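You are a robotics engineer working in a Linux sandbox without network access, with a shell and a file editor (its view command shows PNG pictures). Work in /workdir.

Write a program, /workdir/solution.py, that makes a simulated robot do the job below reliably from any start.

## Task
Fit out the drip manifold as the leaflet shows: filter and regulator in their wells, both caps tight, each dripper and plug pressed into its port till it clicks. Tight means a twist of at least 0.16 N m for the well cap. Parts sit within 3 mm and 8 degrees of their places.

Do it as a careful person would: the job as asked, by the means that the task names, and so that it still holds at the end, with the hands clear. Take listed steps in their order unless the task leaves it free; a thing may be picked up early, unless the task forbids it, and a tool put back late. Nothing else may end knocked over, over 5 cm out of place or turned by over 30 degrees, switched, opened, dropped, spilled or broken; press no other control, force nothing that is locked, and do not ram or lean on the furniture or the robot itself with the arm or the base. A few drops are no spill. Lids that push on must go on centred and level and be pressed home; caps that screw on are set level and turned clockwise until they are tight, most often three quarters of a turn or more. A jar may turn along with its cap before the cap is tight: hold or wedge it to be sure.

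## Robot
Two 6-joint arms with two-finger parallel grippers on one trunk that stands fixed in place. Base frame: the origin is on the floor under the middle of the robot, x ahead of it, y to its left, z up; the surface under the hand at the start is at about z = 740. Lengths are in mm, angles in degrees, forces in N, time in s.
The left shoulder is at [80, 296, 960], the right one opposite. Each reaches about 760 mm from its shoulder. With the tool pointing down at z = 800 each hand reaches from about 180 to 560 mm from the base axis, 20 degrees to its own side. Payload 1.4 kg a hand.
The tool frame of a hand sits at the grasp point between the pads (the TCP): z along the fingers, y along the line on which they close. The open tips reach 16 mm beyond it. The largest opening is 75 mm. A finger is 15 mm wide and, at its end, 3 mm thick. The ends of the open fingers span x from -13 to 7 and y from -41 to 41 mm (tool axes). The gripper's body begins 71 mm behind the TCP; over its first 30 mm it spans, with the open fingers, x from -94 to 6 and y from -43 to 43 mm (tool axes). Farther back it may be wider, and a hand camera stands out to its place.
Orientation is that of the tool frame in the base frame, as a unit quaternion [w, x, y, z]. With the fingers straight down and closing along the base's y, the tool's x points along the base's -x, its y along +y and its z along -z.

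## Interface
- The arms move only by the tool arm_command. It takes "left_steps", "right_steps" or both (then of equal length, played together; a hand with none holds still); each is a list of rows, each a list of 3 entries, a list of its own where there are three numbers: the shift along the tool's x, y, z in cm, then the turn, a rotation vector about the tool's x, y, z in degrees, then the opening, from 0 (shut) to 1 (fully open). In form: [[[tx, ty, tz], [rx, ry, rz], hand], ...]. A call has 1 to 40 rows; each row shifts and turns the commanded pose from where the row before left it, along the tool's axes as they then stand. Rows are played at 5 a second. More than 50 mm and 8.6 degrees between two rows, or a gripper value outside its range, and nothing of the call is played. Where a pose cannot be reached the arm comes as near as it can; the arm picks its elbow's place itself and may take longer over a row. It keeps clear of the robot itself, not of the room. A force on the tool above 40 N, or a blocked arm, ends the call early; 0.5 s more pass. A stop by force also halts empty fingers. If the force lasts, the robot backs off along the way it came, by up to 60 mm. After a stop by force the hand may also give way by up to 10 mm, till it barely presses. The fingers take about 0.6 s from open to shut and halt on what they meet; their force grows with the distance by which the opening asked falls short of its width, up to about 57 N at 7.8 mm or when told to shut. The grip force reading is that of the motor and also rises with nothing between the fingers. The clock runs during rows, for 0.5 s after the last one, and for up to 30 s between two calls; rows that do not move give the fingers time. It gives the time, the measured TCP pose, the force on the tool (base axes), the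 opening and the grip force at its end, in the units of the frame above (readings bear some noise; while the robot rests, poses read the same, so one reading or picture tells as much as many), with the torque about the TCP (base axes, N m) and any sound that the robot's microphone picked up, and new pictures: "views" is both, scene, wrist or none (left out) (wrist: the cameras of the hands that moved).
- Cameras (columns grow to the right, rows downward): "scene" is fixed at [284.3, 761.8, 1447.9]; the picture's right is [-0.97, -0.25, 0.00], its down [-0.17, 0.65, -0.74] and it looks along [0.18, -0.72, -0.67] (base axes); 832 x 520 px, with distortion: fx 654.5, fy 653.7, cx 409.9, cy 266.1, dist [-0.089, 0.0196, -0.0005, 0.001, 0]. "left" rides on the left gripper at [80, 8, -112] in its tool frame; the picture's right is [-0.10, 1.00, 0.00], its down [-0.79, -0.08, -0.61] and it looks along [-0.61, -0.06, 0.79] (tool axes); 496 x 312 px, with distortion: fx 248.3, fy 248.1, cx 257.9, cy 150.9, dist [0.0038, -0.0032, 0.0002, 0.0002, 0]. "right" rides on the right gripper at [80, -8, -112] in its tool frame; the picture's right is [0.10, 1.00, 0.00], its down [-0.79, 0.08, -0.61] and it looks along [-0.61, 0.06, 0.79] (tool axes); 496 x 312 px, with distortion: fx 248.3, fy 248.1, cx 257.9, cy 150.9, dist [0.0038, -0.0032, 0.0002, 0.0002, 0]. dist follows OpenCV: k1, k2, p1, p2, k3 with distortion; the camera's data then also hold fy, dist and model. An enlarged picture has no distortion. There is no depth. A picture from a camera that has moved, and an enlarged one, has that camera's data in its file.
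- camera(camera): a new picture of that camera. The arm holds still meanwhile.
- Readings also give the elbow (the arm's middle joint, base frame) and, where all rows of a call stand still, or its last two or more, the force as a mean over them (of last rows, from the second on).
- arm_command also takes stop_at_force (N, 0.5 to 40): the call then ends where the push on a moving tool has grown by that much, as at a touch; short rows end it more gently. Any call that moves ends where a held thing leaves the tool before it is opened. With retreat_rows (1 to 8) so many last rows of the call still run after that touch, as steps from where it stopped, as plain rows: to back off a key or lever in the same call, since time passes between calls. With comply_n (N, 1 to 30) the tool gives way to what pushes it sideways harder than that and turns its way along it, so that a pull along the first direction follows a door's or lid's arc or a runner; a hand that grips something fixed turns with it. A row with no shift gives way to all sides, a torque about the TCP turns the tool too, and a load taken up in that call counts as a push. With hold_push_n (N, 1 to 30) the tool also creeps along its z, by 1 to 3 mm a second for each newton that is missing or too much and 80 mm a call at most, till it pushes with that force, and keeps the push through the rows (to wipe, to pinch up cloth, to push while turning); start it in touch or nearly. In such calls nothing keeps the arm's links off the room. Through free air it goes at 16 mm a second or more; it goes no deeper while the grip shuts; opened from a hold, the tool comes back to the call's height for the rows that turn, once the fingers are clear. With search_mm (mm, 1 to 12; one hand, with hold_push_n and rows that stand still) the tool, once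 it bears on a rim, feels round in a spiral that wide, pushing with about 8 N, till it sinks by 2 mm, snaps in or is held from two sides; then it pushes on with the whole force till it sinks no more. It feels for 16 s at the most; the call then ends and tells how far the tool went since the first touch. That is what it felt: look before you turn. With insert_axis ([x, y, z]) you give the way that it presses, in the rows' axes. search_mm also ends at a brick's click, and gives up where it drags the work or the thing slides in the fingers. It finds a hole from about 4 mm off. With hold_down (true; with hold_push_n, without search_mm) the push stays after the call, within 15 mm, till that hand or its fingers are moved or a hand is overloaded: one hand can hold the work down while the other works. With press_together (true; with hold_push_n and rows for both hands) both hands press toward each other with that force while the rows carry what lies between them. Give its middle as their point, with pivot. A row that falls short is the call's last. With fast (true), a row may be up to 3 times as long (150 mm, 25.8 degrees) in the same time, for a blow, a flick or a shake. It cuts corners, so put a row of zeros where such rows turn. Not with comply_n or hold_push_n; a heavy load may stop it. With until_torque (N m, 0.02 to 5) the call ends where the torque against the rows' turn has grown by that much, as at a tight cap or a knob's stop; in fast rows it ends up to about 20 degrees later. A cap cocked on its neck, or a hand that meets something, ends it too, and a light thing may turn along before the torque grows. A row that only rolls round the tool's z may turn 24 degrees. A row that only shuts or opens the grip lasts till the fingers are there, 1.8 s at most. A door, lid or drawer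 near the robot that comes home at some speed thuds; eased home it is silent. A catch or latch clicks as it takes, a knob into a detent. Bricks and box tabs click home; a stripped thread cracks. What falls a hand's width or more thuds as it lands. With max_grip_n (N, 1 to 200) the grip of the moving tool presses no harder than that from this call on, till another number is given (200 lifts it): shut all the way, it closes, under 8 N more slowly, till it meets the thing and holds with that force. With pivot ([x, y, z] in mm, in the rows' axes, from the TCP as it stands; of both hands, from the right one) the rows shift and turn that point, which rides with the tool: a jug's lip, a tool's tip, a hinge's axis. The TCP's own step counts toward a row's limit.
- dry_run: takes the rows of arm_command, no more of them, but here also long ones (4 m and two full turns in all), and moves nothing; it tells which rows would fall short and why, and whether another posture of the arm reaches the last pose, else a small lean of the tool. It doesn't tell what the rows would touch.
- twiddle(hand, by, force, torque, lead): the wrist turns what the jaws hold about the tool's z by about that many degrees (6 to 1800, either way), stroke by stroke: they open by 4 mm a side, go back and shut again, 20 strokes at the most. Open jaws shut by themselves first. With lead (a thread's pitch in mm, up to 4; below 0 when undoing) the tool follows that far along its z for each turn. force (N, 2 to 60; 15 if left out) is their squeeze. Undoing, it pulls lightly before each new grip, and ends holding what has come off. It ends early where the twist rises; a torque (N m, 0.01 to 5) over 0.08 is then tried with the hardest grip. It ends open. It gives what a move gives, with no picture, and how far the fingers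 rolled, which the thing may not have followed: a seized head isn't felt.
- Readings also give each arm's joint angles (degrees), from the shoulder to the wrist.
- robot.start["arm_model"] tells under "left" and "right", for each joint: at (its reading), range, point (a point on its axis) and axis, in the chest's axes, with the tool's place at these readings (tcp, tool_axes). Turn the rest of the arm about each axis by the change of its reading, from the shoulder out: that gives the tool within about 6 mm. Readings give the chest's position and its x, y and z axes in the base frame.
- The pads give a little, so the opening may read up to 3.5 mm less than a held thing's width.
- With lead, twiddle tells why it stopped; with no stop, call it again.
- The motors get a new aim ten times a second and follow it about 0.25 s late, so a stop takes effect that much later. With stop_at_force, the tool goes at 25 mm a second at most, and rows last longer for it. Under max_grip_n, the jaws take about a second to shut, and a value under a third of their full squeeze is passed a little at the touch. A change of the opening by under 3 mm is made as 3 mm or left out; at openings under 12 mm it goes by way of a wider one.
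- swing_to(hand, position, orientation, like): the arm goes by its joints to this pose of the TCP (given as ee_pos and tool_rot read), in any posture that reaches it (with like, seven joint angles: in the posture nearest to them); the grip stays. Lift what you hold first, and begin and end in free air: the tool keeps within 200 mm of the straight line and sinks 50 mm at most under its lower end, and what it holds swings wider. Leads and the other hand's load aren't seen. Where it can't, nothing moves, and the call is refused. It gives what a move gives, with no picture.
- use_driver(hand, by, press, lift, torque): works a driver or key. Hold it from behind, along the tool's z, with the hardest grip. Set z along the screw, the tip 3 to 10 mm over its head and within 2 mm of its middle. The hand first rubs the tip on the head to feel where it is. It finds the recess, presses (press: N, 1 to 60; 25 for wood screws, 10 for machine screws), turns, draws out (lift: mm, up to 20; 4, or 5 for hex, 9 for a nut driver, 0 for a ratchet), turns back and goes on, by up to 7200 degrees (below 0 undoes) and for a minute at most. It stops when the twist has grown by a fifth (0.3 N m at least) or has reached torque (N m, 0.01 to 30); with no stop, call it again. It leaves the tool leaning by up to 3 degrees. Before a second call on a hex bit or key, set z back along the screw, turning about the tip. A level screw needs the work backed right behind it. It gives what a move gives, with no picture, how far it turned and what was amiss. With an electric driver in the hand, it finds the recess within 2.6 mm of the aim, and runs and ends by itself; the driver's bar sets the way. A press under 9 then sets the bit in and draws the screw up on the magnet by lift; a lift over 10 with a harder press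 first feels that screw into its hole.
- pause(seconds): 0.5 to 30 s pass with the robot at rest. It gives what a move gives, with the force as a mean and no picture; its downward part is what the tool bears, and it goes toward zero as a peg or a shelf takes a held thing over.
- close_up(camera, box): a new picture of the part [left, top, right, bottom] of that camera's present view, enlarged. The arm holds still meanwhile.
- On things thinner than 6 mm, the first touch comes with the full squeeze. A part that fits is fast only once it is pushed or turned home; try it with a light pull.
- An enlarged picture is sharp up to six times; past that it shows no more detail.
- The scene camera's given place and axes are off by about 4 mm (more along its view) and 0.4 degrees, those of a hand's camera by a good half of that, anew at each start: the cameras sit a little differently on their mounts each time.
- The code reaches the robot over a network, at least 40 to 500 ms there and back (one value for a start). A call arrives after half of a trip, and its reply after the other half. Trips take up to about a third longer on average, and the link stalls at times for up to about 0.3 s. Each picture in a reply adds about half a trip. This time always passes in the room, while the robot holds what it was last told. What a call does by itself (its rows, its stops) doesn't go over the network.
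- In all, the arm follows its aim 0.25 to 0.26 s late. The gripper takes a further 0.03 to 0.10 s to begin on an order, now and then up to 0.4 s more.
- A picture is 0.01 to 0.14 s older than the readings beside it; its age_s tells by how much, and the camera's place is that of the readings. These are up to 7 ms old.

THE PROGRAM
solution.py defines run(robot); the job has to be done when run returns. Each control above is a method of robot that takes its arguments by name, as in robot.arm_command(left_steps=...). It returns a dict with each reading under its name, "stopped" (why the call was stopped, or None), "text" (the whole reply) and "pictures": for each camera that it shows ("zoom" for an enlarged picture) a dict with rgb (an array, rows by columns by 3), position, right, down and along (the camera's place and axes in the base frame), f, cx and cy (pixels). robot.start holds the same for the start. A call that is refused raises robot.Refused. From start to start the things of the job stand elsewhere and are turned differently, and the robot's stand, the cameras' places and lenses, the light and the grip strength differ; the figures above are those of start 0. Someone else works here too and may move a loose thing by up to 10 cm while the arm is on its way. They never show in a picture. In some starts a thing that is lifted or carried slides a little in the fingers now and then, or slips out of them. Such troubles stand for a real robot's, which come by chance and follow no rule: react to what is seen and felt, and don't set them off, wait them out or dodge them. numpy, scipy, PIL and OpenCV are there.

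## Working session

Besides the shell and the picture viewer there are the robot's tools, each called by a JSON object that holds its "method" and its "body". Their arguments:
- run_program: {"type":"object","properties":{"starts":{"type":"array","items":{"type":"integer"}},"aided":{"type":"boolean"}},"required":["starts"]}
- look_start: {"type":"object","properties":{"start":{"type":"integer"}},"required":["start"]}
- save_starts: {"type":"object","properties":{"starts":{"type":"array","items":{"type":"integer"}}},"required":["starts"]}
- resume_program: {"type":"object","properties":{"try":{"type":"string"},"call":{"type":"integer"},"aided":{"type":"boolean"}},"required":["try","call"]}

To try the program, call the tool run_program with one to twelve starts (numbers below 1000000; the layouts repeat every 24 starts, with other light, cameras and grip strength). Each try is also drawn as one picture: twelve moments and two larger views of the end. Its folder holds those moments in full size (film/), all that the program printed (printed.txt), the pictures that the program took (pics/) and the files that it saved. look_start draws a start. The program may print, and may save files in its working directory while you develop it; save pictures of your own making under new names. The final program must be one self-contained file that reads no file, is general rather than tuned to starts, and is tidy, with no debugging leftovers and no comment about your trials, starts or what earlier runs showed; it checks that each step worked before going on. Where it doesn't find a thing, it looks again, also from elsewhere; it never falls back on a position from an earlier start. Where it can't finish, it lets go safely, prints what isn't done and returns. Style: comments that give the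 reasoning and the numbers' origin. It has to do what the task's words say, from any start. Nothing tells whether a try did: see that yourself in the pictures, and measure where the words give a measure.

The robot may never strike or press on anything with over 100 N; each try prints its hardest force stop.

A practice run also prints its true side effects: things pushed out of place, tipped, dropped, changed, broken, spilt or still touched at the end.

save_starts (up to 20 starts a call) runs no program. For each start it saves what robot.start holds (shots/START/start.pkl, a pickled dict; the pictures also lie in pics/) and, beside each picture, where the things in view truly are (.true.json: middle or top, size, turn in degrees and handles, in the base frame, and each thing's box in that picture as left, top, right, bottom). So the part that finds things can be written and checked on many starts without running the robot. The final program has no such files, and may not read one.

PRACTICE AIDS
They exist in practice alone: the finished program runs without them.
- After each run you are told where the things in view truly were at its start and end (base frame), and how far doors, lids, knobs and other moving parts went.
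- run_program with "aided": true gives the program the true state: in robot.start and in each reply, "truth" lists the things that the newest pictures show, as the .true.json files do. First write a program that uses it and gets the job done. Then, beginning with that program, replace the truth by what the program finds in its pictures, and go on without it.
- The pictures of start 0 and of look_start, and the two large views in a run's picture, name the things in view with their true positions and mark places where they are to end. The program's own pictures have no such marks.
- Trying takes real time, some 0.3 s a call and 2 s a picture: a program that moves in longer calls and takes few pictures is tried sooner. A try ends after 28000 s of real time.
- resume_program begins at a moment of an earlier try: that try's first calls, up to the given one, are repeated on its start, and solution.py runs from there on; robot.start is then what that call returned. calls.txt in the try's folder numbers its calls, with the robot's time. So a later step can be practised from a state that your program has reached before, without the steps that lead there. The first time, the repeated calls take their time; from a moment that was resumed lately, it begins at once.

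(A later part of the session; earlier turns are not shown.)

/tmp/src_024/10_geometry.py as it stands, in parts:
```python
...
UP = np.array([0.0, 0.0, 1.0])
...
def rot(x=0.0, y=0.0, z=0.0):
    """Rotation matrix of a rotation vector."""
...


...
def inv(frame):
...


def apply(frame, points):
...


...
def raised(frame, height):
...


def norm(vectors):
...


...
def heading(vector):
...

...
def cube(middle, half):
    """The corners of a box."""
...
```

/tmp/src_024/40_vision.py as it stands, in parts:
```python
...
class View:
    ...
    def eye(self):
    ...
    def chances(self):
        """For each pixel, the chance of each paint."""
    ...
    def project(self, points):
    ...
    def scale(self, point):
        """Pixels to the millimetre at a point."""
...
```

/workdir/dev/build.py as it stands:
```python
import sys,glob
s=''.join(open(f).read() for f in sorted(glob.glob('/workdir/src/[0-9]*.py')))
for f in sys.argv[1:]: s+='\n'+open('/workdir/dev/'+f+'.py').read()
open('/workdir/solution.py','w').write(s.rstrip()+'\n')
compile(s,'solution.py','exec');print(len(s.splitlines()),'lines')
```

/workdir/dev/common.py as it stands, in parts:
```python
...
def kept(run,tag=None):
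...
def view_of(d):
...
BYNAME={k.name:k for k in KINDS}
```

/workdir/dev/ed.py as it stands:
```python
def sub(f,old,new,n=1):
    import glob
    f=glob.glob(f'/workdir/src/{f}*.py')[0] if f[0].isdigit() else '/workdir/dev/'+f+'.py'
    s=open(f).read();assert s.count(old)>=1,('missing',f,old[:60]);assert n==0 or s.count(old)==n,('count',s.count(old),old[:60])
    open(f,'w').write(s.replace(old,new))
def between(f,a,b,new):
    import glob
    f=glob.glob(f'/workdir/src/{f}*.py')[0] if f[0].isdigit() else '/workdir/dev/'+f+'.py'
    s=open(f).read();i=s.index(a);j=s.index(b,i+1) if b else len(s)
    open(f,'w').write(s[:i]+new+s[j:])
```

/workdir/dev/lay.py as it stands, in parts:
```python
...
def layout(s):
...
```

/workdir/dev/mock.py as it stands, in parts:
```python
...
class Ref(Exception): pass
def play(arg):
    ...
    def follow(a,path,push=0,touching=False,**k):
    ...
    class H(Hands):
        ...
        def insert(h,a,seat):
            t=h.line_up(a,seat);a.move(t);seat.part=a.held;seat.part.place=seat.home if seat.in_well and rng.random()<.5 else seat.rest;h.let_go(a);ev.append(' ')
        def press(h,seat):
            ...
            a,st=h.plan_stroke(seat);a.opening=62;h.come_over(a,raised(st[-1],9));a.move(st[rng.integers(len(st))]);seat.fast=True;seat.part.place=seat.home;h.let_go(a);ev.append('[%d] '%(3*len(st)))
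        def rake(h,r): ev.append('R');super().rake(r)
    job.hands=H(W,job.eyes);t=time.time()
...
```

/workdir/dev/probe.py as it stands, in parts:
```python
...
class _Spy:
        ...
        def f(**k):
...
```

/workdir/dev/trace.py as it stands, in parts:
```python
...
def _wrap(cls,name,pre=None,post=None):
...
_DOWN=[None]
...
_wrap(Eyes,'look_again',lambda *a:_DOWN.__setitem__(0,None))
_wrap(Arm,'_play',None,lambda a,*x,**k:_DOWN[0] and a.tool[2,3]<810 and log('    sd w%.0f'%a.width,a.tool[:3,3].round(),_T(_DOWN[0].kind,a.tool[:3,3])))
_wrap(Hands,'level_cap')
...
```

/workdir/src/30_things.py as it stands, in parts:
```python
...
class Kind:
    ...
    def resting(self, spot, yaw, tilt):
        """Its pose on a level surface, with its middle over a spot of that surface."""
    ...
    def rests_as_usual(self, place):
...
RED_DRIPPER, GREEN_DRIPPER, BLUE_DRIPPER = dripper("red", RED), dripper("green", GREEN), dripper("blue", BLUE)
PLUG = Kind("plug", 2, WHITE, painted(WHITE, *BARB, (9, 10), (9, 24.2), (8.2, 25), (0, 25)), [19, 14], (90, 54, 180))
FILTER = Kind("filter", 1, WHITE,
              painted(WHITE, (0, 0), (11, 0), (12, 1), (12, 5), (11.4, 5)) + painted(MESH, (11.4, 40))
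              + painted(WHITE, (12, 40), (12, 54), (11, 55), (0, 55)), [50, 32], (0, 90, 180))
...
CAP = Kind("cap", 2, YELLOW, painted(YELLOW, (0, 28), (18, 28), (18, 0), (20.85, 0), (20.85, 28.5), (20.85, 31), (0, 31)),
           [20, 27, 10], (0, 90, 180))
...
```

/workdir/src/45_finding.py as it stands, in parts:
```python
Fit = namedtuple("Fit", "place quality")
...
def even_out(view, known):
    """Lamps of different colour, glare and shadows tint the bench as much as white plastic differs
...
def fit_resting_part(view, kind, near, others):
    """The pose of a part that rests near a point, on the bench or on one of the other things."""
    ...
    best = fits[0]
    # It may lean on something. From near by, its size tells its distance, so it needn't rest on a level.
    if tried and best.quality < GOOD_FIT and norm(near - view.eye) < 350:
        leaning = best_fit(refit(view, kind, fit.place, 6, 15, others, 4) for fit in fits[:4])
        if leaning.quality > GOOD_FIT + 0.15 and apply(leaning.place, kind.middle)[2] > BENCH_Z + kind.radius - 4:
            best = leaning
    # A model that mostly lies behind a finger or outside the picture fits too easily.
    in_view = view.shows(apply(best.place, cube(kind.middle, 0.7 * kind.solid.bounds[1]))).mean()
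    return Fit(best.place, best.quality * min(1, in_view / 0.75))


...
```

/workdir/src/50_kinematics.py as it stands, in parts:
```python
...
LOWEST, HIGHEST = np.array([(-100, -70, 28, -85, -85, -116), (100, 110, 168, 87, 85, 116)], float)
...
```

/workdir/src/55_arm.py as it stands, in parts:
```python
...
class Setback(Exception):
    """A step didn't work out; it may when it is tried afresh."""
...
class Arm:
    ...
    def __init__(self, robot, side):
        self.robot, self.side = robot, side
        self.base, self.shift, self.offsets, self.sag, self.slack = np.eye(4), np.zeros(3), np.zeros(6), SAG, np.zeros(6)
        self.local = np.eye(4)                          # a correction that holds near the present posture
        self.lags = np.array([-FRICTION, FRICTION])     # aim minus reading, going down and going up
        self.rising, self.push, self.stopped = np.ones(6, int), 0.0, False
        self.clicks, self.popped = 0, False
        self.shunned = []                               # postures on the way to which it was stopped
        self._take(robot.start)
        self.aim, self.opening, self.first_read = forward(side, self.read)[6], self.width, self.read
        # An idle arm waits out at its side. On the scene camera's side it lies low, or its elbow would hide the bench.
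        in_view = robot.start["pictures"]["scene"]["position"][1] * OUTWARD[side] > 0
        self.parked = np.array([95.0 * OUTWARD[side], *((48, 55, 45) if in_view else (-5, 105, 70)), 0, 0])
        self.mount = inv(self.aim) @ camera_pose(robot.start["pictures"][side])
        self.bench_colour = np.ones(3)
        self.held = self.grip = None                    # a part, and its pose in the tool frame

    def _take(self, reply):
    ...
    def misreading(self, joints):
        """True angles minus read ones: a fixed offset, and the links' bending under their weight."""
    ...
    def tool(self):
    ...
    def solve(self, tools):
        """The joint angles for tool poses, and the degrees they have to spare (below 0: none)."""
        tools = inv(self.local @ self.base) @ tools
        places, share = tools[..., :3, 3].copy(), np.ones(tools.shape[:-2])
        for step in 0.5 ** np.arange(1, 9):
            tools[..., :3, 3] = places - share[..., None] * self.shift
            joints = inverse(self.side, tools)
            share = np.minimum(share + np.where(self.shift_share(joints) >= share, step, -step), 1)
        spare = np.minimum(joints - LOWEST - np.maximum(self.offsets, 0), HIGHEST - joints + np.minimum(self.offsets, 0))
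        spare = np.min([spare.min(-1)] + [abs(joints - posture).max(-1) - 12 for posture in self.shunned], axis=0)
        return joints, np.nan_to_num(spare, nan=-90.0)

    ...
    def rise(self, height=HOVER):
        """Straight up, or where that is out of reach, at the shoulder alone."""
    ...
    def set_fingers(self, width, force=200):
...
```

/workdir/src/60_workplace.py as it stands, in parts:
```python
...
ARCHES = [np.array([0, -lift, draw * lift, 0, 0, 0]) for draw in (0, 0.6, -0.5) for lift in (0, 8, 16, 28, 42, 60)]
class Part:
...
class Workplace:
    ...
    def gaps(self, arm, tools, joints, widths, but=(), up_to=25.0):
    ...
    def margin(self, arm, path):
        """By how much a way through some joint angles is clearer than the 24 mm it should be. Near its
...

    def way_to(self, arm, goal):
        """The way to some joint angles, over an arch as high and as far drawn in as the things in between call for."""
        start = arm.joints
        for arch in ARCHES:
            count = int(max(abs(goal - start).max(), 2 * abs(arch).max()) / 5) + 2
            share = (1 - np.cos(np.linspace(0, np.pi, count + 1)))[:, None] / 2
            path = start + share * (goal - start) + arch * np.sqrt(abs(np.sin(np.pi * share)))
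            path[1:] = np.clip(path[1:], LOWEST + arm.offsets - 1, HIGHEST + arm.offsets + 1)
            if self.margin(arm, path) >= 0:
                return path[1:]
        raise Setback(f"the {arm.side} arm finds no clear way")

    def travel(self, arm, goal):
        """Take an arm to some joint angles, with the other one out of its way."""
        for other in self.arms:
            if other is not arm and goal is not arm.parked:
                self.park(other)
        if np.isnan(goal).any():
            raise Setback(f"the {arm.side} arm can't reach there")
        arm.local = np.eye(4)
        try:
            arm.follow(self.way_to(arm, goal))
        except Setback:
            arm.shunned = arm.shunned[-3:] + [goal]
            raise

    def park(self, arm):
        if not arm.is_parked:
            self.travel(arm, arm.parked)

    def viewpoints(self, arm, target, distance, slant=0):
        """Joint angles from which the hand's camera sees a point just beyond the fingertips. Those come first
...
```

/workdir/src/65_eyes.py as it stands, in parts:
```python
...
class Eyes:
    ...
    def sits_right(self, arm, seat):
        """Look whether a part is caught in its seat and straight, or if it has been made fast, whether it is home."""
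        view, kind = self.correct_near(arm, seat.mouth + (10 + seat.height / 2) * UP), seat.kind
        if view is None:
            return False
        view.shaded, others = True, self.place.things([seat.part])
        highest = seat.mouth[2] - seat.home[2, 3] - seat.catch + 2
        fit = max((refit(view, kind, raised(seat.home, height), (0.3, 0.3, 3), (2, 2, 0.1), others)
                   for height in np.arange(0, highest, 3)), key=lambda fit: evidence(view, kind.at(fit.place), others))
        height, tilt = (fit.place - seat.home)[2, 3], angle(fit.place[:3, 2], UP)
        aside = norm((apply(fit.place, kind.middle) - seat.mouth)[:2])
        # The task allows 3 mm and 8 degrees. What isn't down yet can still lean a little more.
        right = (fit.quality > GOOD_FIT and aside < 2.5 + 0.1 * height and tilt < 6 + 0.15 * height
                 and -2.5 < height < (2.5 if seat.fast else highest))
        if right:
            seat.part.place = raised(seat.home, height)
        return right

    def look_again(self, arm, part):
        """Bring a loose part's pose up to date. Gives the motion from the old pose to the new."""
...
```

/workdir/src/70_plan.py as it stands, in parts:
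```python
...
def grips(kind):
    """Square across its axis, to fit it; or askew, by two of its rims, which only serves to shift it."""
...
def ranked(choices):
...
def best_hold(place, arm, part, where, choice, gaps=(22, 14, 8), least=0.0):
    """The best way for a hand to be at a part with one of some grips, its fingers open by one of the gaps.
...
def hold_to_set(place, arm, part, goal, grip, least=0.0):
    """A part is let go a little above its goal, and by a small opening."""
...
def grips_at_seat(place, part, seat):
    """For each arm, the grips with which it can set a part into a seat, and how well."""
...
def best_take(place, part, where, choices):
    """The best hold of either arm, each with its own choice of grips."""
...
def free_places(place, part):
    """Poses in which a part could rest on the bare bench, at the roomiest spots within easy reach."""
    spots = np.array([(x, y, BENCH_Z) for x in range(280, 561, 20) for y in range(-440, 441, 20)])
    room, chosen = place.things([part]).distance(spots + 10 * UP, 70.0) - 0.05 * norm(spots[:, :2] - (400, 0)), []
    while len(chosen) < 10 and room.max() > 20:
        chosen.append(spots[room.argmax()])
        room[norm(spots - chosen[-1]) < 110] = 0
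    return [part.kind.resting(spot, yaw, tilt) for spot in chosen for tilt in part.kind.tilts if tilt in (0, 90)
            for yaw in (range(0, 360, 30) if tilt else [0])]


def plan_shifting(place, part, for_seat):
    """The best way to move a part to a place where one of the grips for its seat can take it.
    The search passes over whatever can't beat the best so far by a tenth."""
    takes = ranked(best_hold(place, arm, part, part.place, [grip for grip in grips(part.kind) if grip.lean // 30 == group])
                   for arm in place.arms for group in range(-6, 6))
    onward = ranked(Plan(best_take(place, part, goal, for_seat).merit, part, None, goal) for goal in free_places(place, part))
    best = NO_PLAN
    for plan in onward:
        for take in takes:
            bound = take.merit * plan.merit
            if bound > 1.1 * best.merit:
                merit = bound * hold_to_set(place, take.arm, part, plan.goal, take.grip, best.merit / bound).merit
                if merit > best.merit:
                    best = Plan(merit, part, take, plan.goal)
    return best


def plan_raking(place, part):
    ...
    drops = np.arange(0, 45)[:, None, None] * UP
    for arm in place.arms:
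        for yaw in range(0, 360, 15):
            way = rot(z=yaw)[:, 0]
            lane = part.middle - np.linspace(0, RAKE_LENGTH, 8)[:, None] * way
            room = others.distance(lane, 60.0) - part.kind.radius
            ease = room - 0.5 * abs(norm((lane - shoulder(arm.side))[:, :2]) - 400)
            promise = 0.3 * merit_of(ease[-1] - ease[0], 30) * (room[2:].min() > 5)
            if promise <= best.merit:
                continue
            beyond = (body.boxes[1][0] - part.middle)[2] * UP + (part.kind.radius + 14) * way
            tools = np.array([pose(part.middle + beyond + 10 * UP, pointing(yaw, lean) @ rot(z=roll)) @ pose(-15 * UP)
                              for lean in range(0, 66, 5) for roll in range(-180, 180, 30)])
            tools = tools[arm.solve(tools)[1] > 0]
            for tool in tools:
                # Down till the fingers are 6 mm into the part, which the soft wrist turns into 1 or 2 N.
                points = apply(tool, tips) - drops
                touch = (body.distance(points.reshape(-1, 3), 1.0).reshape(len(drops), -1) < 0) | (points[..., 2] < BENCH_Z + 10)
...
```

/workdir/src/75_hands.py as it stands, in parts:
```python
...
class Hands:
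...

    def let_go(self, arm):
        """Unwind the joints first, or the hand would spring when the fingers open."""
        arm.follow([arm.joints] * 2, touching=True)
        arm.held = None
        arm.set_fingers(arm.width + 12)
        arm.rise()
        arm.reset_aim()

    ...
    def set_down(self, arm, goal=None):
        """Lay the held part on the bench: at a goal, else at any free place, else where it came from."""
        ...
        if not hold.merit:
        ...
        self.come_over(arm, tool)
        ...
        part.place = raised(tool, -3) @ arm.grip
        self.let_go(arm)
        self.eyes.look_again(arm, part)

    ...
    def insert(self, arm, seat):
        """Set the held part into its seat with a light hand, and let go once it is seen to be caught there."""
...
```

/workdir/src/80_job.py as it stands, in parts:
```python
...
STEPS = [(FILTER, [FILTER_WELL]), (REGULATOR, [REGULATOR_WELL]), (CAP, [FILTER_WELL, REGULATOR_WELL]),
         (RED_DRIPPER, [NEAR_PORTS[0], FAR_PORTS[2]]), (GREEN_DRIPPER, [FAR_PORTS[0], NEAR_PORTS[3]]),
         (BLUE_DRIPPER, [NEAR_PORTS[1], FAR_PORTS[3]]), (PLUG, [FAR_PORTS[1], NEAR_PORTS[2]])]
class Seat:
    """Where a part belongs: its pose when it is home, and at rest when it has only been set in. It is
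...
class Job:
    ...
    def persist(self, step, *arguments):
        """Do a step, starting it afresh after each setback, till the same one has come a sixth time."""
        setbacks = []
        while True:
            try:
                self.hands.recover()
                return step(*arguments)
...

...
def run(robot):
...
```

```bash
cd /workdir/dev; export OMP_NUM_THREADS=1 OPENBLAS_NUM_THREADS=1; cat > n3.py <<'EOF'
# does a fitted part stand out from its surroundings?
from common import *
from multiprocessing import Pool
KEY={'plug':'blanking plug','filter':'mesh filter'}
def one(run):
    out=[];s=int(run.split('start')[1])
    for d in kept(run,'rest'):
        if d['kind'] not in KEY or not d.get('truth'): continue
        k=BYNAME[d['kind']];v=even_out(view_of(d),d['others']);f=fit_resting_part(v,k,d['near'],d['others'])
        if f.quality<.3: continue
        m=apply(f.place,k.middle);real=any(norm(m-t['centre'])<22 for t in d['truth'] if t['name']==KEY[d['kind']])
        px=v.project(m)+v.scale(m)*(k.solid.bounds[1]+3)*np.array([rot(z=a)[:2,0] for a in range(0,360,10)])
        px=np.clip(px.astype(int),0,v.size-1);ring=v.chances[px[:,1],px[:,0],k.paint].mean()
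        px=v.project(apply(f.place,cube(k.necks[0]*UP,.45*k.radius)));px=np.clip(px.astype(int),0,v.size-1);ins=v.chances[px[:,1],px[:,0],k.paint].mean()
        out.append((real,d['kind'],norm(v.eye-m)>600,f.quality,ring,ins,run[-11:],d['n']))
    return out
R=sum(Pool(2).map(one,sorted(glob.glob('/workdir/runs/02[2-6]_start*'))),[])
for kind in KEY:
  for far in(0,1):
    A=np.array([r[3:6] for r in R if r[0] and r[1]==kind and r[2]==far]);print(kind,far,len(A),'q,ring,ins pct 2/50/98\n',np.percentile(A,[2,50,98],axis=0).T)
for r in R:
    if not r[0] or r[4]>.25: print(r[0],r[1],r[2],'q %.2f ring %.2f in %.2f'%r[3:6],*r[6:])
EOF
ls ../runs/02[2-6]_start*/views.pkl | wc -l; ls -d ../runs/02[2-6]_start* | wc -l; python n3.py 2>&1 | tail -70
```

```text
30
30
multiprocessing.pool.RemoteTraceback: 
"""
Traceback (most recent call last):
  File "/workdir/dev/n3.py", line 12, in one
    px=v.project(m)+v.scale(m)*(k.solid.bounds[1]+3)*np.array([rot(z=a)[:2,0] for a in range(0,360,10)])
                    ~~~~~~~~~~~~~~~~~~~~~~~~~~~~~~~~^~~~~~~~~~~~~~~~~~~~~~~~~~~~~~~~~~~~~~~~~~~~~~~~~~~~
ValueError: operands could not be broadcast together with shapes (3,) (36,2) 
"""

The above exception was the direct cause of the following exception:

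Traceback (most recent call last):
  File "/workdir/dev/n3.py", line 17, in <module>
    R=sum(Pool(2).map(one,sorted(glob.glob('/workdir/runs/02[2-6]_start*'))),[])
          ~~~~~~~~~~~^^^^^^^^^^^^^^^^^^^^^^^^^^^^^^^^^^^^^^^^^^^^^^^^^^^^^^^
ValueError: operands could not be broadcast together with shapes (3,) (36,2) 
```

```bash
cd /workdir/dev; export OMP_NUM_THREADS=1 OPENBLAS_NUM_THREADS=1; sed -i 's/(k.solid.bounds\[1\]+3)/(np.hypot(k.radius,k.height\/2)+3)/' n3.py; python n3.py 2>&1 | tail -70
```

```text
plug 0 106 q,ring,ins pct 2/50/98
 [[0.39 0.7  0.86]
 [0.03 0.05 0.1 ]
 [0.37 0.77 0.94]]
plug 1 68 q,ring,ins pct 2/50/98
 [[0.45 0.65 0.83]
 [0.03 0.04 0.07]
 [0.39 0.76 0.89]]
filter 0 39 q,ring,ins pct 2/50/98
 [[0.48 0.69 0.9 ]
 [0.04 0.05 0.13]
 [0.35 0.87 0.94]]
filter 1 30 q,ring,ins pct 2/50/98
 [[0.67 0.76 0.82]
 [0.02 0.05 0.06]
 [0.73 0.89 0.94]]
False plug True q 0.54 ring 0.10 in 0.87 022_start11 2
False plug True q 0.45 ring 0.47 in 0.94 022_start27 4
False plug True q 0.32 ring 0.07 in 0.84 022_start27 6
False plug True q 0.54 ring 0.10 in 0.87 023_start11 2
False filter False q 0.31 ring 0.10 in 0.83 023_start11 81
False plug True q 0.59 ring 0.15 in 0.94 023_start16 2
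False filter False q 0.40 ring 0.19 in 0.91 023_start16 40
False filter False q 0.33 ring 0.11 in 0.92 023_start16 46
False filter False q 0.40 ring 0.12 in 0.92 023_start16 47
False filter False q 0.40 ring 0.11 in 0.93 023_start16 49
False filter False q 0.32 ring 0.16 in 0.60 023_start16 51
False filter False q 0.33 ring 0.47 in 0.71 023_start16 53
False filter False q 0.54 ring 0.12 in 0.84 023_start16 54
False filter False q 0.46 ring 0.11 in 0.92 023_start16 55
False filter False q 0.32 ring 0.57 in 0.60 023_start16 57
False filter False q 0.45 ring 0.12 in 0.92 023_start16 58
False filter False q 0.40 ring 0.10 in 0.92 023_start16 59
False plug True q 0.56 ring 0.11 in 0.87 024_start11 2
False plug True q 0.60 ring 0.15 in 0.94 024_start16 2
False plug True q 0.55 ring 0.02 in 0.94 /024_start9 14
False plug True q 0.55 ring 0.11 in 0.87 025_start11 2
False plug True q 0.31 ring 0.54 in 0.94 025_start11 32
False plug True q 0.57 ring 0.02 in 0.92 025_start14 2
False plug True q 0.55 ring 0.10 in 0.85 025_start18 2
False filter False q 0.50 ring 0.67 in 0.54 026_start48 33
False plug True q 0.55 ring 0.21 in 0.92 026_start55 15
False plug True q 0.52 ring 0.17 in 0.92 026_start66 2
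False filter True q 0.30 ring 0.23 in 0.63 026_start69 1
False plug True q 0.42 ring 0.03 in 0.91 026_start70 13
False plug True q 0.56 ring 0.43 in 0.56 026_start70 15
False plug False q 0.37 ring 0.40 in 0.93 026_start70 28
False plug False q 0.34 ring 0.39 in 0.66 026_start70 29
```

```bash
cd /workdir; rm -f v/a.jpg; python dev/mont.py v/a.jpg 3 460 runs/024_start9/o014* runs/025_start14/o002* runs/026_start55/o015* runs/026_start66/o002* runs/026_start48/o033* runs/025_start11/o032*; grep -E "SETBACK|RAKE|SEEK|rest (plug|green)" runs/026_start55/log.txt | cut -c1-150; grep -E "rest filter|SETBACK" runs/026_start48/log.txt | cut -c1-150
```

```text
  14.5 #10 rest plug q 0.63 at [ 619.8 -113.7  749. ] yaw 24 tilt 89.9 | TRUE err [-2.2  3.3  0. ] yaw -155.0 tilt 90 o002
  14.5 #11 rest plug q 0.49 at [655.9  28.3 749.1] yaw 127 tilt 90.0 | TRUE err [-4.1  4.3  0.1] yaw -52.0 tilt 90 o004
  14.5 #14 rest green dripper q 0.82 at [592.7 -49.8 750.9] yaw 139 tilt 90.1 | TRUE err [-2.3  4.2 -0.1] yaw 138.0 tilt 90 o007
  14.5 #15 rest green dripper q 0.86 at [585.5  -6.9 750.9] yaw 176 tilt 90.0 | TRUE err [-2.5  3.1 -0.1] yaw 176.0 tilt 90 o008
  14.5 #22 rest plug q 0.55 at [457.6 303.5 749. ] yaw 165 tilt 54.1 | TRUE err [-202.4  279.5    0. ] yaw -52.0 tilt 90 o015
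  14.5 #23 rest plug q 0.52 at [656.1  28.3 749.1] yaw 127 tilt 90.1 | TRUE err [-3.9  4.3  0.1] yaw -52.0 tilt 90 o016
1202.7 #620 rest green dripper q 0.89 at [593.8 -46.9 752.8] yaw 139 tilt 90.0 | TRUE err [-1.2  7.1  1.8] yaw 138.0 tilt 90 o090
1202.7 #620 SETBACK in pick_up : the green dripper lies otherwise than it seemed
1218.0 #622 rest green dripper q 0.80 at [594.6 -49.4 751.4] yaw 139 tilt 90.1 | TRUE err [-0.4  4.6  0.4] yaw 138.0 tilt 90 o091
1244.4 #636 rest green dripper q 0.88 at [ 321.4 -199.3  750.7] yaw 119 tilt 90.1 | TRUE err [ 0.4  2.7 -0.3] yaw 29.0 tilt 90 o093
1258.7 #639 rest green dripper q 0.85 at [ 320.4 -199.5  751.3] yaw 119 tilt 90.0 | TRUE err [-0.6  2.5  0.3] yaw 29.0 tilt 90 o094
1370.2 #707 rest green dripper q 0.89 at [584.8  -7.1 749.4] yaw 176 tilt 90.0 | TRUE err [-3.2  2.9 -1.6] yaw 176.0 tilt 90 o104
1405.3 #726 rest green dripper q 0.92 at [295.4 -77.9 750.6] yaw -64 tilt 90.1 | TRUE err [-1.6  1.1 -0.4] yaw 25.0 tilt 90 o106
1415.2 #728 rest green dripper q 0.89 at [297.9 -76.7 751.2] yaw -64 tilt 90.1 | TRUE err [0.9 2.3 0.2] yaw 25.0 tilt 90 o107
1746.8 #890 rest plug q 0.31 at [652.5  32.7 749.1] yaw 121 tilt 90.0 | TRUE err [-7.5  8.7  0.1] yaw -52.0 tilt 90 o137
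1746.8 #890 SETBACK in look_again : a plug isn't where it was
1746.8 #890 SEEK ['plug']
1750.8 #893 rest plug q 0.66 at [658.7  26.8 749.1] yaw 127 tilt 90.1 | TRUE err [-1.3  2.8  0.1] yaw -52.0 tilt 90 o138
1764.6 #895 rest plug q 0.39 at [652.1  35.  749. ] yaw 135 tilt 90.1 | TRUE err [-7.9 11.  -0. ] yaw -52.0 tilt 90 o139
1764.6 #895 SETBACK in pick_up : the plug lies otherwise than it seemed
1776.9 #897 rest plug q 0.45 at [658.   27.5 748.9] yaw 127 tilt 90.0 | TRUE err [-2.   3.5 -0.1] yaw -52.0 tilt 90 o140
1881.5 #949 rest plug q 0.57 at [ 619.2 -112.8  749. ] yaw 25 tilt 90.0 | TRUE err [-2.8  4.2 -0. ] yaw -155.0 tilt 90 o150
1918.6 #972 rest plug q 0.79 at [319.4 122.4 748.5] yaw 60 tilt 90.0 | TRUE err [-4.6 -0.6 -0.5] yaw 150.0 tilt 90 o152
1940.4 #976 rest plug q 0.79 at [321.6 124.8 748.9] yaw 60 tilt 90.1 | TRUE err [-2.4  1.8 -0.1] yaw 150.0 tilt 90 o153
  14.9 #10 rest filter q 0.73 at [573.8 142.4 767.4] yaw 94 tilt 0.1 | TRUE err [-1.2 -2.6  0.4] yaw -97.0 tilt 0 o001
 196.7 #79 rest filter q 0.25 at [587.4 137.4 767.5] yaw -83 tilt 0.0 | TRUE err [12.4 -7.6  0.5] yaw -97.0 tilt 0 o031
 196.7 #79 rest filter q 0.19 at [586.8 137.6 767.7] yaw -64 tilt 0.0 | TRUE err [11.8 -7.4  0.7] yaw -97.0 tilt 0 o032
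 196.7 #79 SETBACK in look_again : a filter isn't where it was
 205.2 #82 rest filter q 0.50 at [716.1 132.1 752. ] yaw 153 tilt 90.0 | TRUE err [141.1 -12.9 -15. ] yaw -97.0 tilt 0 o033
 205.2 #83 rest filter q 0.66 at [574.8 142.1 767.7] yaw 136 tilt 0.1 | TRUE err [-0.2 -2.9  0.7] yaw -97.0 tilt 0 o034
 215.2 #86 rest filter q 0.57 at [576.  140.2 767.2] yaw -82 tilt 0.0 | TRUE err [ 1.  -4.8  0.2] yaw -97.0 tilt 0 o036
```

View /workdir/v/a.jpg

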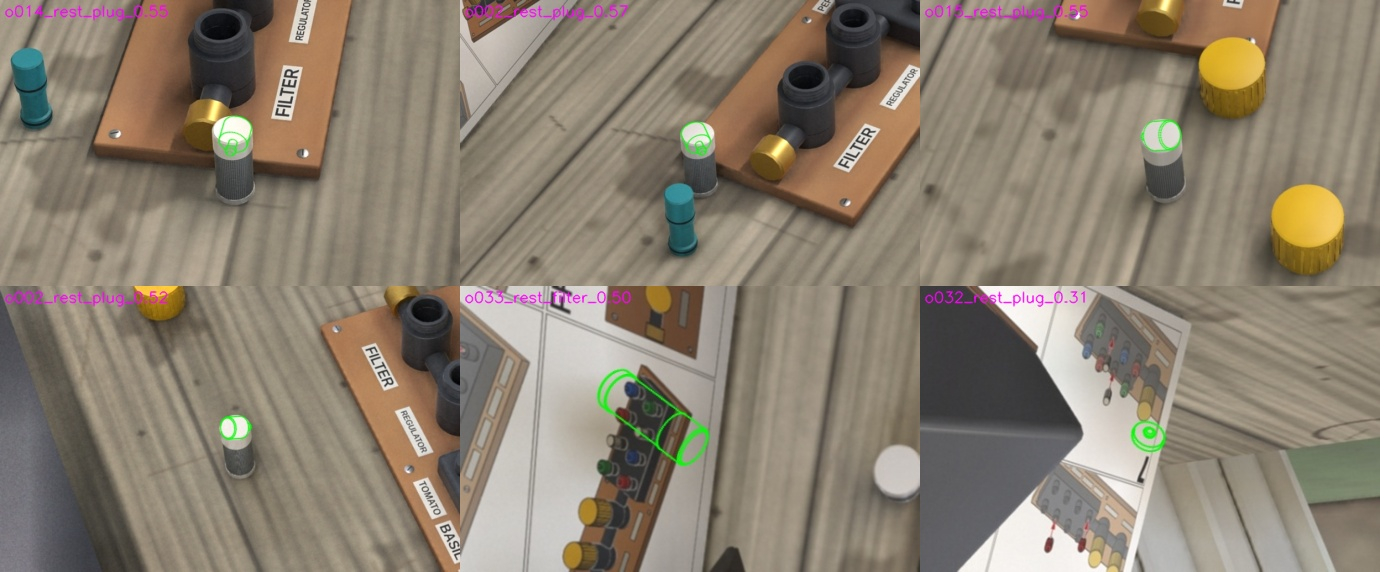

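```bash
cd /workdir; rm -f v/a.jpg; python dev/mont.py v/a.jpg 3 460 runs/026_start55/o137* runs/026_start55/o139* runs/026_start55/o140* runs/026_start48/o031* runs/026_start48/o036* runs/026_start55/o090*; cd dev; cat > n4.py <<'EOF'
from common import *
for run in sorted(glob.glob('/workdir/runs/%s_start*'%sys.argv[1])):
    L=T=None
    for d in kept(run,'rest'):
        if L is None:
            L=[p for s,p in d['others'].pieces if isinstance(s,Hull)][0]
        t=[t for t in d.get('truth') or [] if t['name']=='leaflet']
        if t: T=t[0];break
    if T: print(run[-11:],apply(inv(L),T['centre']).round(),round((heading(L[:,0])-T['yaw']-90+180)%360-180,1),end='; ')
EOF
python n4.py '02[4-6]'
```

```text
024_start11 [ 92.  -4. 133.] 0.3; 024_start16 [ 93.   2. 133.] 0.1; /024_start2 [ 92.   2. 133.] -0.2; /024_start4 [ 89.   2. 133.] -0.6; /024_start7 [ 90.   3. 133.] -0.4; /024_start9 [100.  10. 133.] -1.0; 025_start11 [ 92.  -4. 133.] 0.3; 025_start14 [ 87.  -6. 133.] 0.2; 025_start18 [ 89.   2. 133.] 0.1; /025_start2 [ 92.   2. 133.] -0.2; /025_start9 [100.  10. 133.] -1.0; 026_start48 [ 89.  10. 133.] -0.5; 026_start50 [ 93.   1. 133.] -0.1; 026_start52 [102.   5. 133.] -1.1; 026_start55 [ 97.  -0. 133.] -0.0; 026_start61 [ 99.   5. 133.] -0.1; 026_start66 [ 88.  -1. 133.] 0.0; 026_start69 [ 89.  -6. 133.] -0.7; 026_start70 [100. -12. 133.] 0.3; 
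```

View /workdir/v/a.jpg

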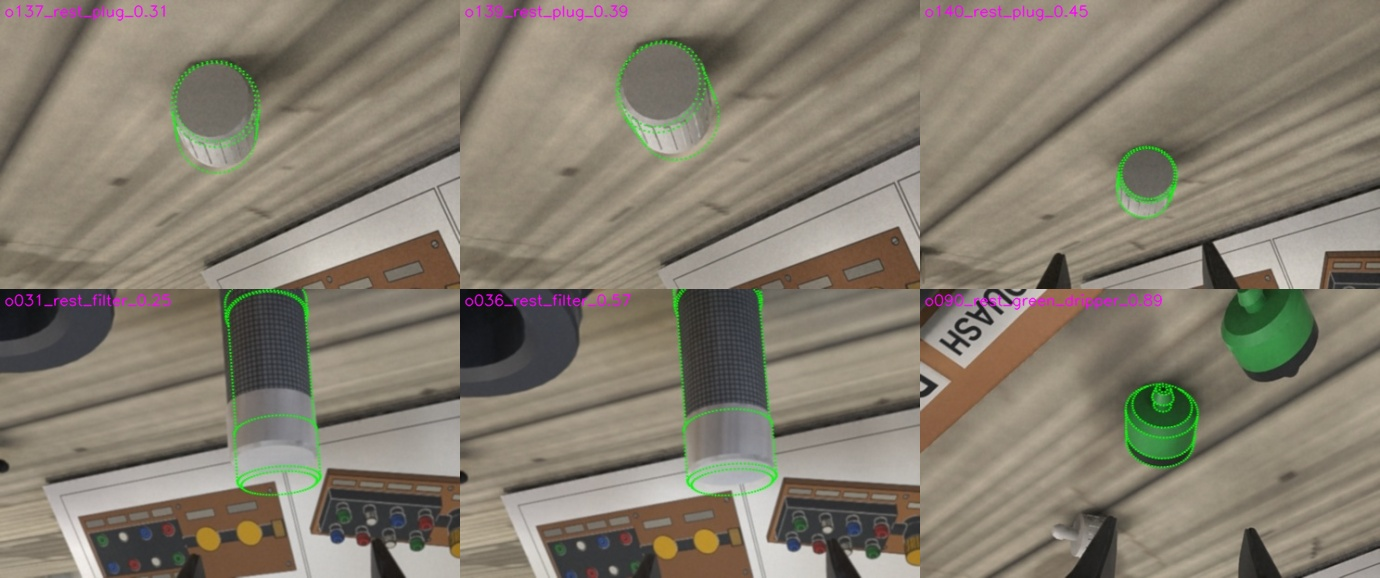

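```bash
cd /workdir/dev; export OMP_NUM_THREADS=1 OPENBLAS_NUM_THREADS=1; cat > /tmp/t.py <<'EOF'
import sys;sys.path.insert(0,'/workdir/dev')
from lay import *
W=layout(22);a=W.arms[1]
d=list(kept('/workdir/runs/026_start70','rest'))[-1]
W.leaflet=[p for s,p in d['others'].pieces if isinstance(s,Hull)][0]
T=d['place']@inv(a.mount);q=a.solve(T)[0];a.read=q-a.misreading(q);a.width=3
print(q,T[:3,3],[W.gaps(a,T[None],q[None],np.array([w])) for w in(3,75)])
a.opening=75
for g in W.viewpoints(a,np.array([544,-700,750.]),300)[:6]+[a.parked]:
    try: W.way_to(a,g);print('ok',g.round())
    except Setback as e: print('no',g.round())
EOF
python /tmp/t.py; sed -n '/^def turn_round/,/^def /p' ../src/45_finding.py
```

```text
[-52.89  75.76  54.07  -1.92  45.69  61.18] [ 549.05 -704.58  797.42] [array([20.22]), array([13.44])]
no [-37.  39.  81.  30.  -4.   7.]
no [-42.  39.  82.  30.   6. -10.]
no [-47.  43.  74.  37.  15. -28.]
no [-36.  31. 104.   5.  -6.   7.]
no [-51.  52.  57.  51.  23. -47.]
no [-43.  31. 104.   6.   8. -10.]
ok [-95.  -5. 105.  70.   0.   0.]
def turn_round(view, kind, place, level, others):
    """A part that is all of one colour shows by that only where its bulk is. Edges have to tell which way round it lies."""
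    bulk, shade = kind.solid.z[kind.solid.r == kind.radius][[0, -1]].mean() * UP, copy(view)
    shade.shaded, pixel = True, view.project(apply(place, bulk))[None]
    places = [pose(on_level(view, pixel, apply(each, bulk)[2])[0] - apply(each, bulk)) @ each
              for each in kind.resting_poses(level * UP, 8)]
    shifts = np.mgrid[-5:5.1:0.4, -5:5.1:0.4, :1].reshape(3, -1).T
    starts = [start for usual in (True, False) for start in match_edges(
        shade, kind, [each for each in places if kind.rests_as_usual(each) == usual], shifts, others)[:5]]
    place, quality = max((refit(shade, kind, start, (2, 2, 0.7), (0.3, 0.3, 5), others, 1) for start in starts + [place]),
                         key=lambda fit: evidence(shade, kind.at(fit.place), others) + kind.radius * kind.rests_as_usual(fit.place))
    # Edges that may be light or dark are more easily found by chance, so they count for less.
    return best_fit([Fit(place, quality - 0.15), refit(view, kind, place, 0.3, 0.5, others, 0.5)])


def fit_held_part(view, kind, grip, others):
```

```bash
cd /workdir; cat > /tmp/e.py <<'EOF'
import sys;sys.path.insert(0,'dev')
from ed import *
sub('55',"""        self.shunned = []                               # postures on the way to which it was stopped
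""","""        self.goal, self.shunned = None, []              # where it last set out for, and postures that led to setbacks
""")
sub('55',"""[abs(joints - posture).max(-1) - 12 for posture in self.shunned], axis=0)""","""[(abs(joints - bad).max(-1) - 15).clip(0.1) for bad in self.shunned], axis=0)""")
between('60',"    def way_to(self","    def park(self","""    def way_to(self, arm, goal):
        \"\"\"The way to some joint angles, over an arch as high and as far drawn in as the things in between call for.\"\"\"
        start = arm.joints
        for arch in ARCHES:
            count = int(max(abs(goal - start).max(), 2 * abs(arch).max()) / 5) + 2
            share = (1 - np.cos(np.linspace(0, np.pi, count + 1)))[:, None] / 2
            path = start + share * (goal - start) + arch * np.sqrt(abs(np.sin(np.pi * share)))
            path[1:] = np.clip(path[1:], LOWEST + arm.offsets - 1, HIGHEST + arm.offsets + 1)
            if self.margin(arm, path) >= 0:
                return path[1:]

    def travel(self, arm, goal):
        \"\"\"Take an arm to some joint angles, with the other one out of its way; if need be, by way of its own parking place.\"\"\"
        for other in self.arms:
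            if other is not arm and goal is not arm.parked:
                self.park(other)
        if np.isnan(goal).any():
            raise Setback(f"the {arm.side} arm can't reach there")
        arm.local = np.eye(4)
        way = self.way_to(arm, goal)
        if way is None and goal is not arm.parked:
            self.park(arm)
            way = self.way_to(arm, goal)
        arm.goal = goal
        if way is None:
            arm.rise()
            raise Setback(f"the {arm.side} arm finds no clear way")
        arm.follow(way)

""")
sub('80',"""        \"\"\"Do a step, starting it afresh after each setback, till the same one has come a sixth time.\"\"\"
        setbacks = []
        while True:
            try:
""","""        \"\"\"Do a step, starting it afresh and in another posture after each setback, till the same one has come a sixth time.\"\"\"
        setbacks = []
        while True:
            for arm in self.place.arms:
                arm.shunned = arm.shunned[-3:] + [arm.goal] if setbacks else []
            try:
""")
sub('55',"self.goal, self.shunned = None, []              # where it last set out for, and postures that led to setbacks\n        self._take(robot.start)\n","self._take(robot.start)\n        self.goal, self.shunned = self.read, []         # where it last set out for, and postures that led to setbacks\n")
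sub('75',"""    def let_go(self, arm):
        \"\"\"Unwind the joints first, or the hand would spring when the fingers open.\"\"\"
        arm.follow([arm.joints] * 2, touching=True)
        arm.held = None
        arm.set_fingers(arm.width + 12)
""","""    def let_go(self, arm, part):
        \"\"\"Unwind the joints first, or the hand would spring when the fingers open. It still veers
        by some millimetres as the joints come unstuck, so it opens as far as there is room.\"\"\"
        arm.follow([arm.joints] * 2, touching=True)
        arm.held = None
        widths = np.minimum(arm.width + np.array([40, 30, 20, 12]), 75)
        room = self.place.room(arm, np.array([raised(arm.tool, 3)] * 4), widths, [part], 6)
        arm.set_fingers(widths[room >= room[-1] - 0.5][0] if room[-1] > 0 else widths[-1])
""")
sub('75',"""        self.let_go(arm)
        self.eyes.look_again(arm, part)""","""        self.let_go(arm, part)
        self.eyes.look_again(arm, part)""")
sub('75',"self.let_go(arm)","self.let_go(arm, seat.part)",3)
sub('65',"(0.3, 0.3, 3), (2, 2, 0.1), others)","(0.3 + height / 25,) * 2 + (3,), (2, 2, 0.1), others)")
sub('45',"""    return Fit(best.place, best.quality * min(1, in_view / 0.75))
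""","""    return Fit(best.place, best.quality * min(1, in_view / 0.75) * stands_out(view, kind, apply(best.place, kind.middle)))


def stands_out(view, kind, middle):
    \"\"\"1 where a part's colour ends with it; less where it goes on, as at a corner of the leaflet or of a white arm.\"\"\"
    circle = np.array([rot(z=turn)[:2, 0] for turn in range(0, 360, 10)]) * (np.hypot(kind.radius, kind.height / 2) + 3)
    columns, rows = np.clip(view.project(middle) + view.scale(middle) * circle, 0, view.size - 1).astype(int).T
    return np.clip(1.25 - 1.6 * view.chances[rows, columns, kind.paint].mean(), 0, 1)
""")
sub('70',"""            if promise <= best.merit:
""","""            if part.kind is not PLUG:
                promise *= 1 - 0.8 * (way @ part.place[:3, 2]) ** 2     # drawn lengthwise, a stubby part tips over
            if promise <= best.merit:
""")
sub('mock',"h.let_go(a)","h.let_go(a,seat.part)",2)
sub('trace',"""_wrap(Arm,'_play',None,lambda a,*x,**k:_DOWN[0] and a.tool[2,3]<810 and""","""_wrap(Arm,'_play',None,lambda a,*x,**k:_DOWN[0] and a.held is None and""")
EOF
python /tmp/e.py; cd dev; export OMP_NUM_THREADS=1 OPENBLAS_NUM_THREADS=1; python mock.py 200 0 6 10 13; cd ..; python dev/build.py x0 probe trace
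```

```text
0/200 134s f8 r8 c8 [222] c8 [222] r6 r6 g5g8 g4g8 b4 b4b8 p4 RRRRRRRRRR SETBACK the work on the plug doesn't get on in []
6/206 132s f8 r8 c8 [222] c8 [219] r6 r5r8 g4g8 g4g8 b8 b5 p6 RRRRRRRRRR SETBACK the work on the plug doesn't get on in []
10/210 82s f8 r8 c8 [213] c8 [222] r7 r7r8 g4 g9g8 b6 b6 p7p6  SETBACK plug at [ 799. -259.  752.] tilt 180 seems to lie where no hand gets at it in ['fetch', 'lose']
13/213 80s Rp3f8 r8 c8 [219] c8 [219] r9r8 r7r8 g4 g9g8 b8 b9b8 p6 p6  
2287 lines
```

```bash
cd /workdir/dev; export OMP_NUM_THREADS=1 OPENBLAS_NUM_THREADS=1; cat > /tmp/t.py <<'EOF'
import sys;sys.path.insert(0,'/workdir/dev')
from lay import *
W=layout(0);seats=[Seat(k,s,W.manifold) for k,ss in STEPS for s in ss]
for kind,seat,n in((PLUG,seats[-1],11),(BLUE_DRIPPER,seats[8],8),(FILTER,seats[0],0),(CAP,seats[2],2)):
  W.parts=[Part(s.kind,s.home) for s in seats[:n]]
  for tilt in kind.tilts[1:]:
    for spot in((330,0,740),(620,-60,740)):
        p=Part(kind,kind.resting(np.array(spot,float),40,tilt));W.parts.append(p);t=time.time()
        g=grips_at_seat(W,p,seat.rest);d=best_take(W,p,p.place,g);pl=plan_shifting(W,p,g);a=best_take(W,p,p.place,dict.fromkeys(W.arms,grips(kind)))
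        print(kind.name,tilt,spot[:2],'direct %.2f shift %.2f any %.2f'%(d.merit,pl.merit,a.merit),pl.take and (pl.take.grip.lean,pl.take.grip.skew),'%.0fs'%(time.time()-t));W.parts.pop()
EOF
python /tmp/t.py; sed -i "s/ev.append('R');/ev.append('R%s%.0f'%(r.part.middle[:2].round(),angle(r.part.place[:3,2],UP)));/" mock.py; python mock.py 200 0
```

```text
plug 54 (330, 0) direct 0.77 shift 0.49 any 0.88 (60, 0) 10s
plug 54 (620, -60) direct 0.00 shift 0.47 any 0.83 (95, 0) 10s
plug 180 (330, 0) direct 0.00 shift 0.00 any 0.87 None 10s
plug 180 (620, -60) direct 0.00 shift 0.00 any 0.71 None 9s
blue dripper 49 (330, 0) direct 0.79 shift 0.62 any 0.89 (60, 0) 5s
blue dripper 49 (620, -60) direct 0.00 shift 0.58 any 0.83 (90, 0) 6s
blue dripper 134 (330, 0) direct 0.00 shift 0.58 any 0.87 (130, 0) 5s
blue dripper 134 (620, -60) direct 0.00 shift 0.14 any 0.70 (-105, -30) 6s
filter 90 (330, 0) direct 0.71 shift 0.58 any 0.88 (90, 0) 4s
filter 90 (620, -60) direct 0.00 shift 0.55 any 0.82 (130, 0) 4s
filter 180 (330, 0) direct 0.00 shift 0.00 any 0.90 None 4s
filter 180 (620, -60) direct 0.00 shift 0.22 any 0.88 (-130, 0) 4s
cap 90 (330, 0) direct 0.77 shift 0.63 any 0.90 (-110, 0) 6s
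cap 90 (620, -60) direct 0.00 shift 0.63 any 0.88 (135, 0) 6s
cap 180 (330, 0) direct 0.00 shift 0.63 any 0.90 (145, 0) 6s
cap 180 (620, -60) direct 0.00 shift 0.62 any 0.88 (-130, 0) 6s
0/200 133s f8 r8 c8 [222] c8 [222] r6 r6 g5g8 g4g8 b4 b4b8 p4 R[313. -42.]180R[304.  -8.]180R[279.  17.]180R[270. -17.]180R[261.  17.]180R[295.   8.]180R[277. -23.]180R[312. -23.]180R[295.   8.]180R[277. -23.]180 SETBACK the work on the plug doesn't get on in []
```

```bash
cd /workdir; export OMP_NUM_THREADS=1 OPENBLAS_NUM_THREADS=1; cat > /tmp/e.py <<'EOF'
import sys;sys.path.insert(0,'dev')
from ed import *
sub('70',"""    takes = ranked(best_hold(place, arm, part, part.place, [grip for grip in grips(part.kind) if grip.lean // 30 == group])
                   for arm in place.arms for group in range(-6, 6))
""","""    span = 30 if part.kind.rests_as_usual(part.place) else 10       # few leans will do for turning a part over
    takes = ranked(best_hold(place, arm, part, part.place, [grip for grip in grips(part.kind) if 0 <= grip.lean - lean < span])
                   for arm in place.arms for lean in range(-180, 180, span))
""")
EOF
python /tmp/e.py; cd dev; python /tmp/t.py | grep -E "180|134"; cd ..; python dev/build.py x0 probe trace
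```

```text
plug 180 (330, 0) direct 0.00 shift 0.00 any 0.87 None 9s
plug 180 (620, -60) direct 0.00 shift 0.00 any 0.71 None 8s
blue dripper 134 (330, 0) direct 0.00 shift 0.58 any 0.87 (130, 0) 5s
blue dripper 134 (620, -60) direct 0.00 shift 0.14 any 0.70 (-105, -30) 5s
filter 180 (330, 0) direct 0.00 shift 0.22 any 0.90 (-130, 0) 4s
filter 180 (620, -60) direct 0.00 shift 0.22 any 0.88 (-130, 0) 4s
cap 180 (330, 0) direct 0.00 shift 0.64 any 0.90 (-130, 0) 5s
cap 180 (620, -60) direct 0.00 shift 0.62 any 0.88 (-130, 0) 5s
2288 lines
```

```bash
cd /workdir/dev; export OMP_NUM_THREADS=1 OPENBLAS_NUM_THREADS=1; cat > /tmp/t2.py <<'EOF'
import sys;sys.path.insert(0,'/workdir/dev')
from lay import *
W=layout(0);kind=PLUG
p=Part(kind,kind.resting(np.array((330,0,740.)),40,180));W.parts=[p];a=W.arms[1]
for lean in list(range(110,181,10))+list(range(-170,-109,10)):
    G=[g for g in grips(kind) if g.lean==lean and not g.skew]
    print(lean,['%.1f/%.1f'%(best_hold(W,a,p,p.place,[g]).merit,max(hold_to_set(W,a,p,kind.resting(np.array((330,-150,740.)),y,90),g).merit for y in range(0,360,30))) for g in G])
EOF
python /tmp/t2.py
```

```text
110 ['0.0/0.3', '0.0/0.9', '0.0/0.9', '0.0/0.3', '0.0/0.9', '0.0/0.9']
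120 ['0.0/0.0', '0.0/0.9', '0.0/0.9', '0.0/0.0', '0.0/0.9', '0.0/0.9']
130 ['0.0/0.0', '0.0/0.9', '0.0/0.9', '0.0/0.0', '0.0/0.9', '0.0/0.9']
140 ['0.0/0.0', '0.0/0.9', '0.0/0.9', '0.0/0.0', '0.0/0.9', '0.0/0.9']
150 ['0.0/0.0', '0.0/0.0', '0.0/0.0', '0.9/0.0', '0.8/0.0', '0.7/0.0']
160 ['0.0/0.0', '0.0/0.0', '0.0/0.0', '0.8/0.0', '0.8/0.0', '0.7/0.0']
170 ['0.0/0.0', '0.0/0.0', '0.2/0.0', '0.8/0.0', '0.8/0.0', '0.7/0.0']
180 []
-170 ['0.0/0.0', '0.0/0.0', '0.3/0.0', '0.3/0.0', '0.8/0.0', '0.7/0.0']
-160 ['0.0/0.0', '0.0/0.0', '0.0/0.0', '0.0/0.0', '0.8/0.0', '0.7/0.0']
-150 ['0.0/0.0', '0.0/0.0', '0.0/0.0', '0.0/0.0', '0.8/0.0', '0.7/0.0']
-140 ['0.0/0.0', '0.0/0.0', '0.0/0.0', '0.0/0.0', '0.6/0.0', '0.7/0.0']
-130 ['0.0/0.0', '0.0/0.0', '0.0/0.0', '0.0/0.0', '0.6/0.0', '0.7/0.0']
-120 ['0.0/0.9', '0.0/0.9', '0.0/0.9', '0.0/0.9', '0.0/0.9', '0.0/0.9']
-110 ['0.0/0.9', '0.0/0.9', '0.0/0.9', '0.0/0.9', '0.0/0.9', '0.0/0.9']
```

```bash
cd /workdir; export OMP_NUM_THREADS=1 OPENBLAS_NUM_THREADS=1; cat > /tmp/e.py <<'EOF'
import sys;sys.path.insert(0,'dev')
from ed import *
sub('70',"""    return [part.kind.resting(spot, yaw, tilt) for spot in chosen for tilt in part.kind.tilts if tilt in (0, 90)
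            for yaw in (range(0, 360, 30) if tilt else [0])]
""","""    # A part that stands on its head can't be turned by a whole right angle; it falls the last 10 degrees.
    tilts = [tilt for tilt in part.kind.tilts if tilt in (0, 90)] + ([100] if part.place[2, 2] < -0.9 else [])
    return [part.kind.resting(spot, yaw, tilt) for spot in chosen for tilt in tilts for yaw in (range(0, 360, 30) if tilt else [0])]
""")
EOF
python /tmp/e.py; cd dev; python /tmp/t.py | grep -E "180"; cd ..; python dev/build.py x0 probe trace
```

```text
plug 180 (330, 0) direct 0.00 shift 0.47 any 0.87 (-130, 0) 15s
plug 180 (620, -60) direct 0.00 shift 0.47 any 0.71 (-135, 0) 14s
filter 180 (330, 0) direct 0.00 shift 0.59 any 0.90 (-140, 0) 7s
filter 180 (620, -60) direct 0.00 shift 0.58 any 0.88 (-135, 0) 6s
cap 180 (330, 0) direct 0.00 shift 0.64 any 0.90 (-130, 0) 10s
cap 180 (620, -60) direct 0.00 shift 0.62 any 0.88 (-135, 0) 9s
2289 lines
```

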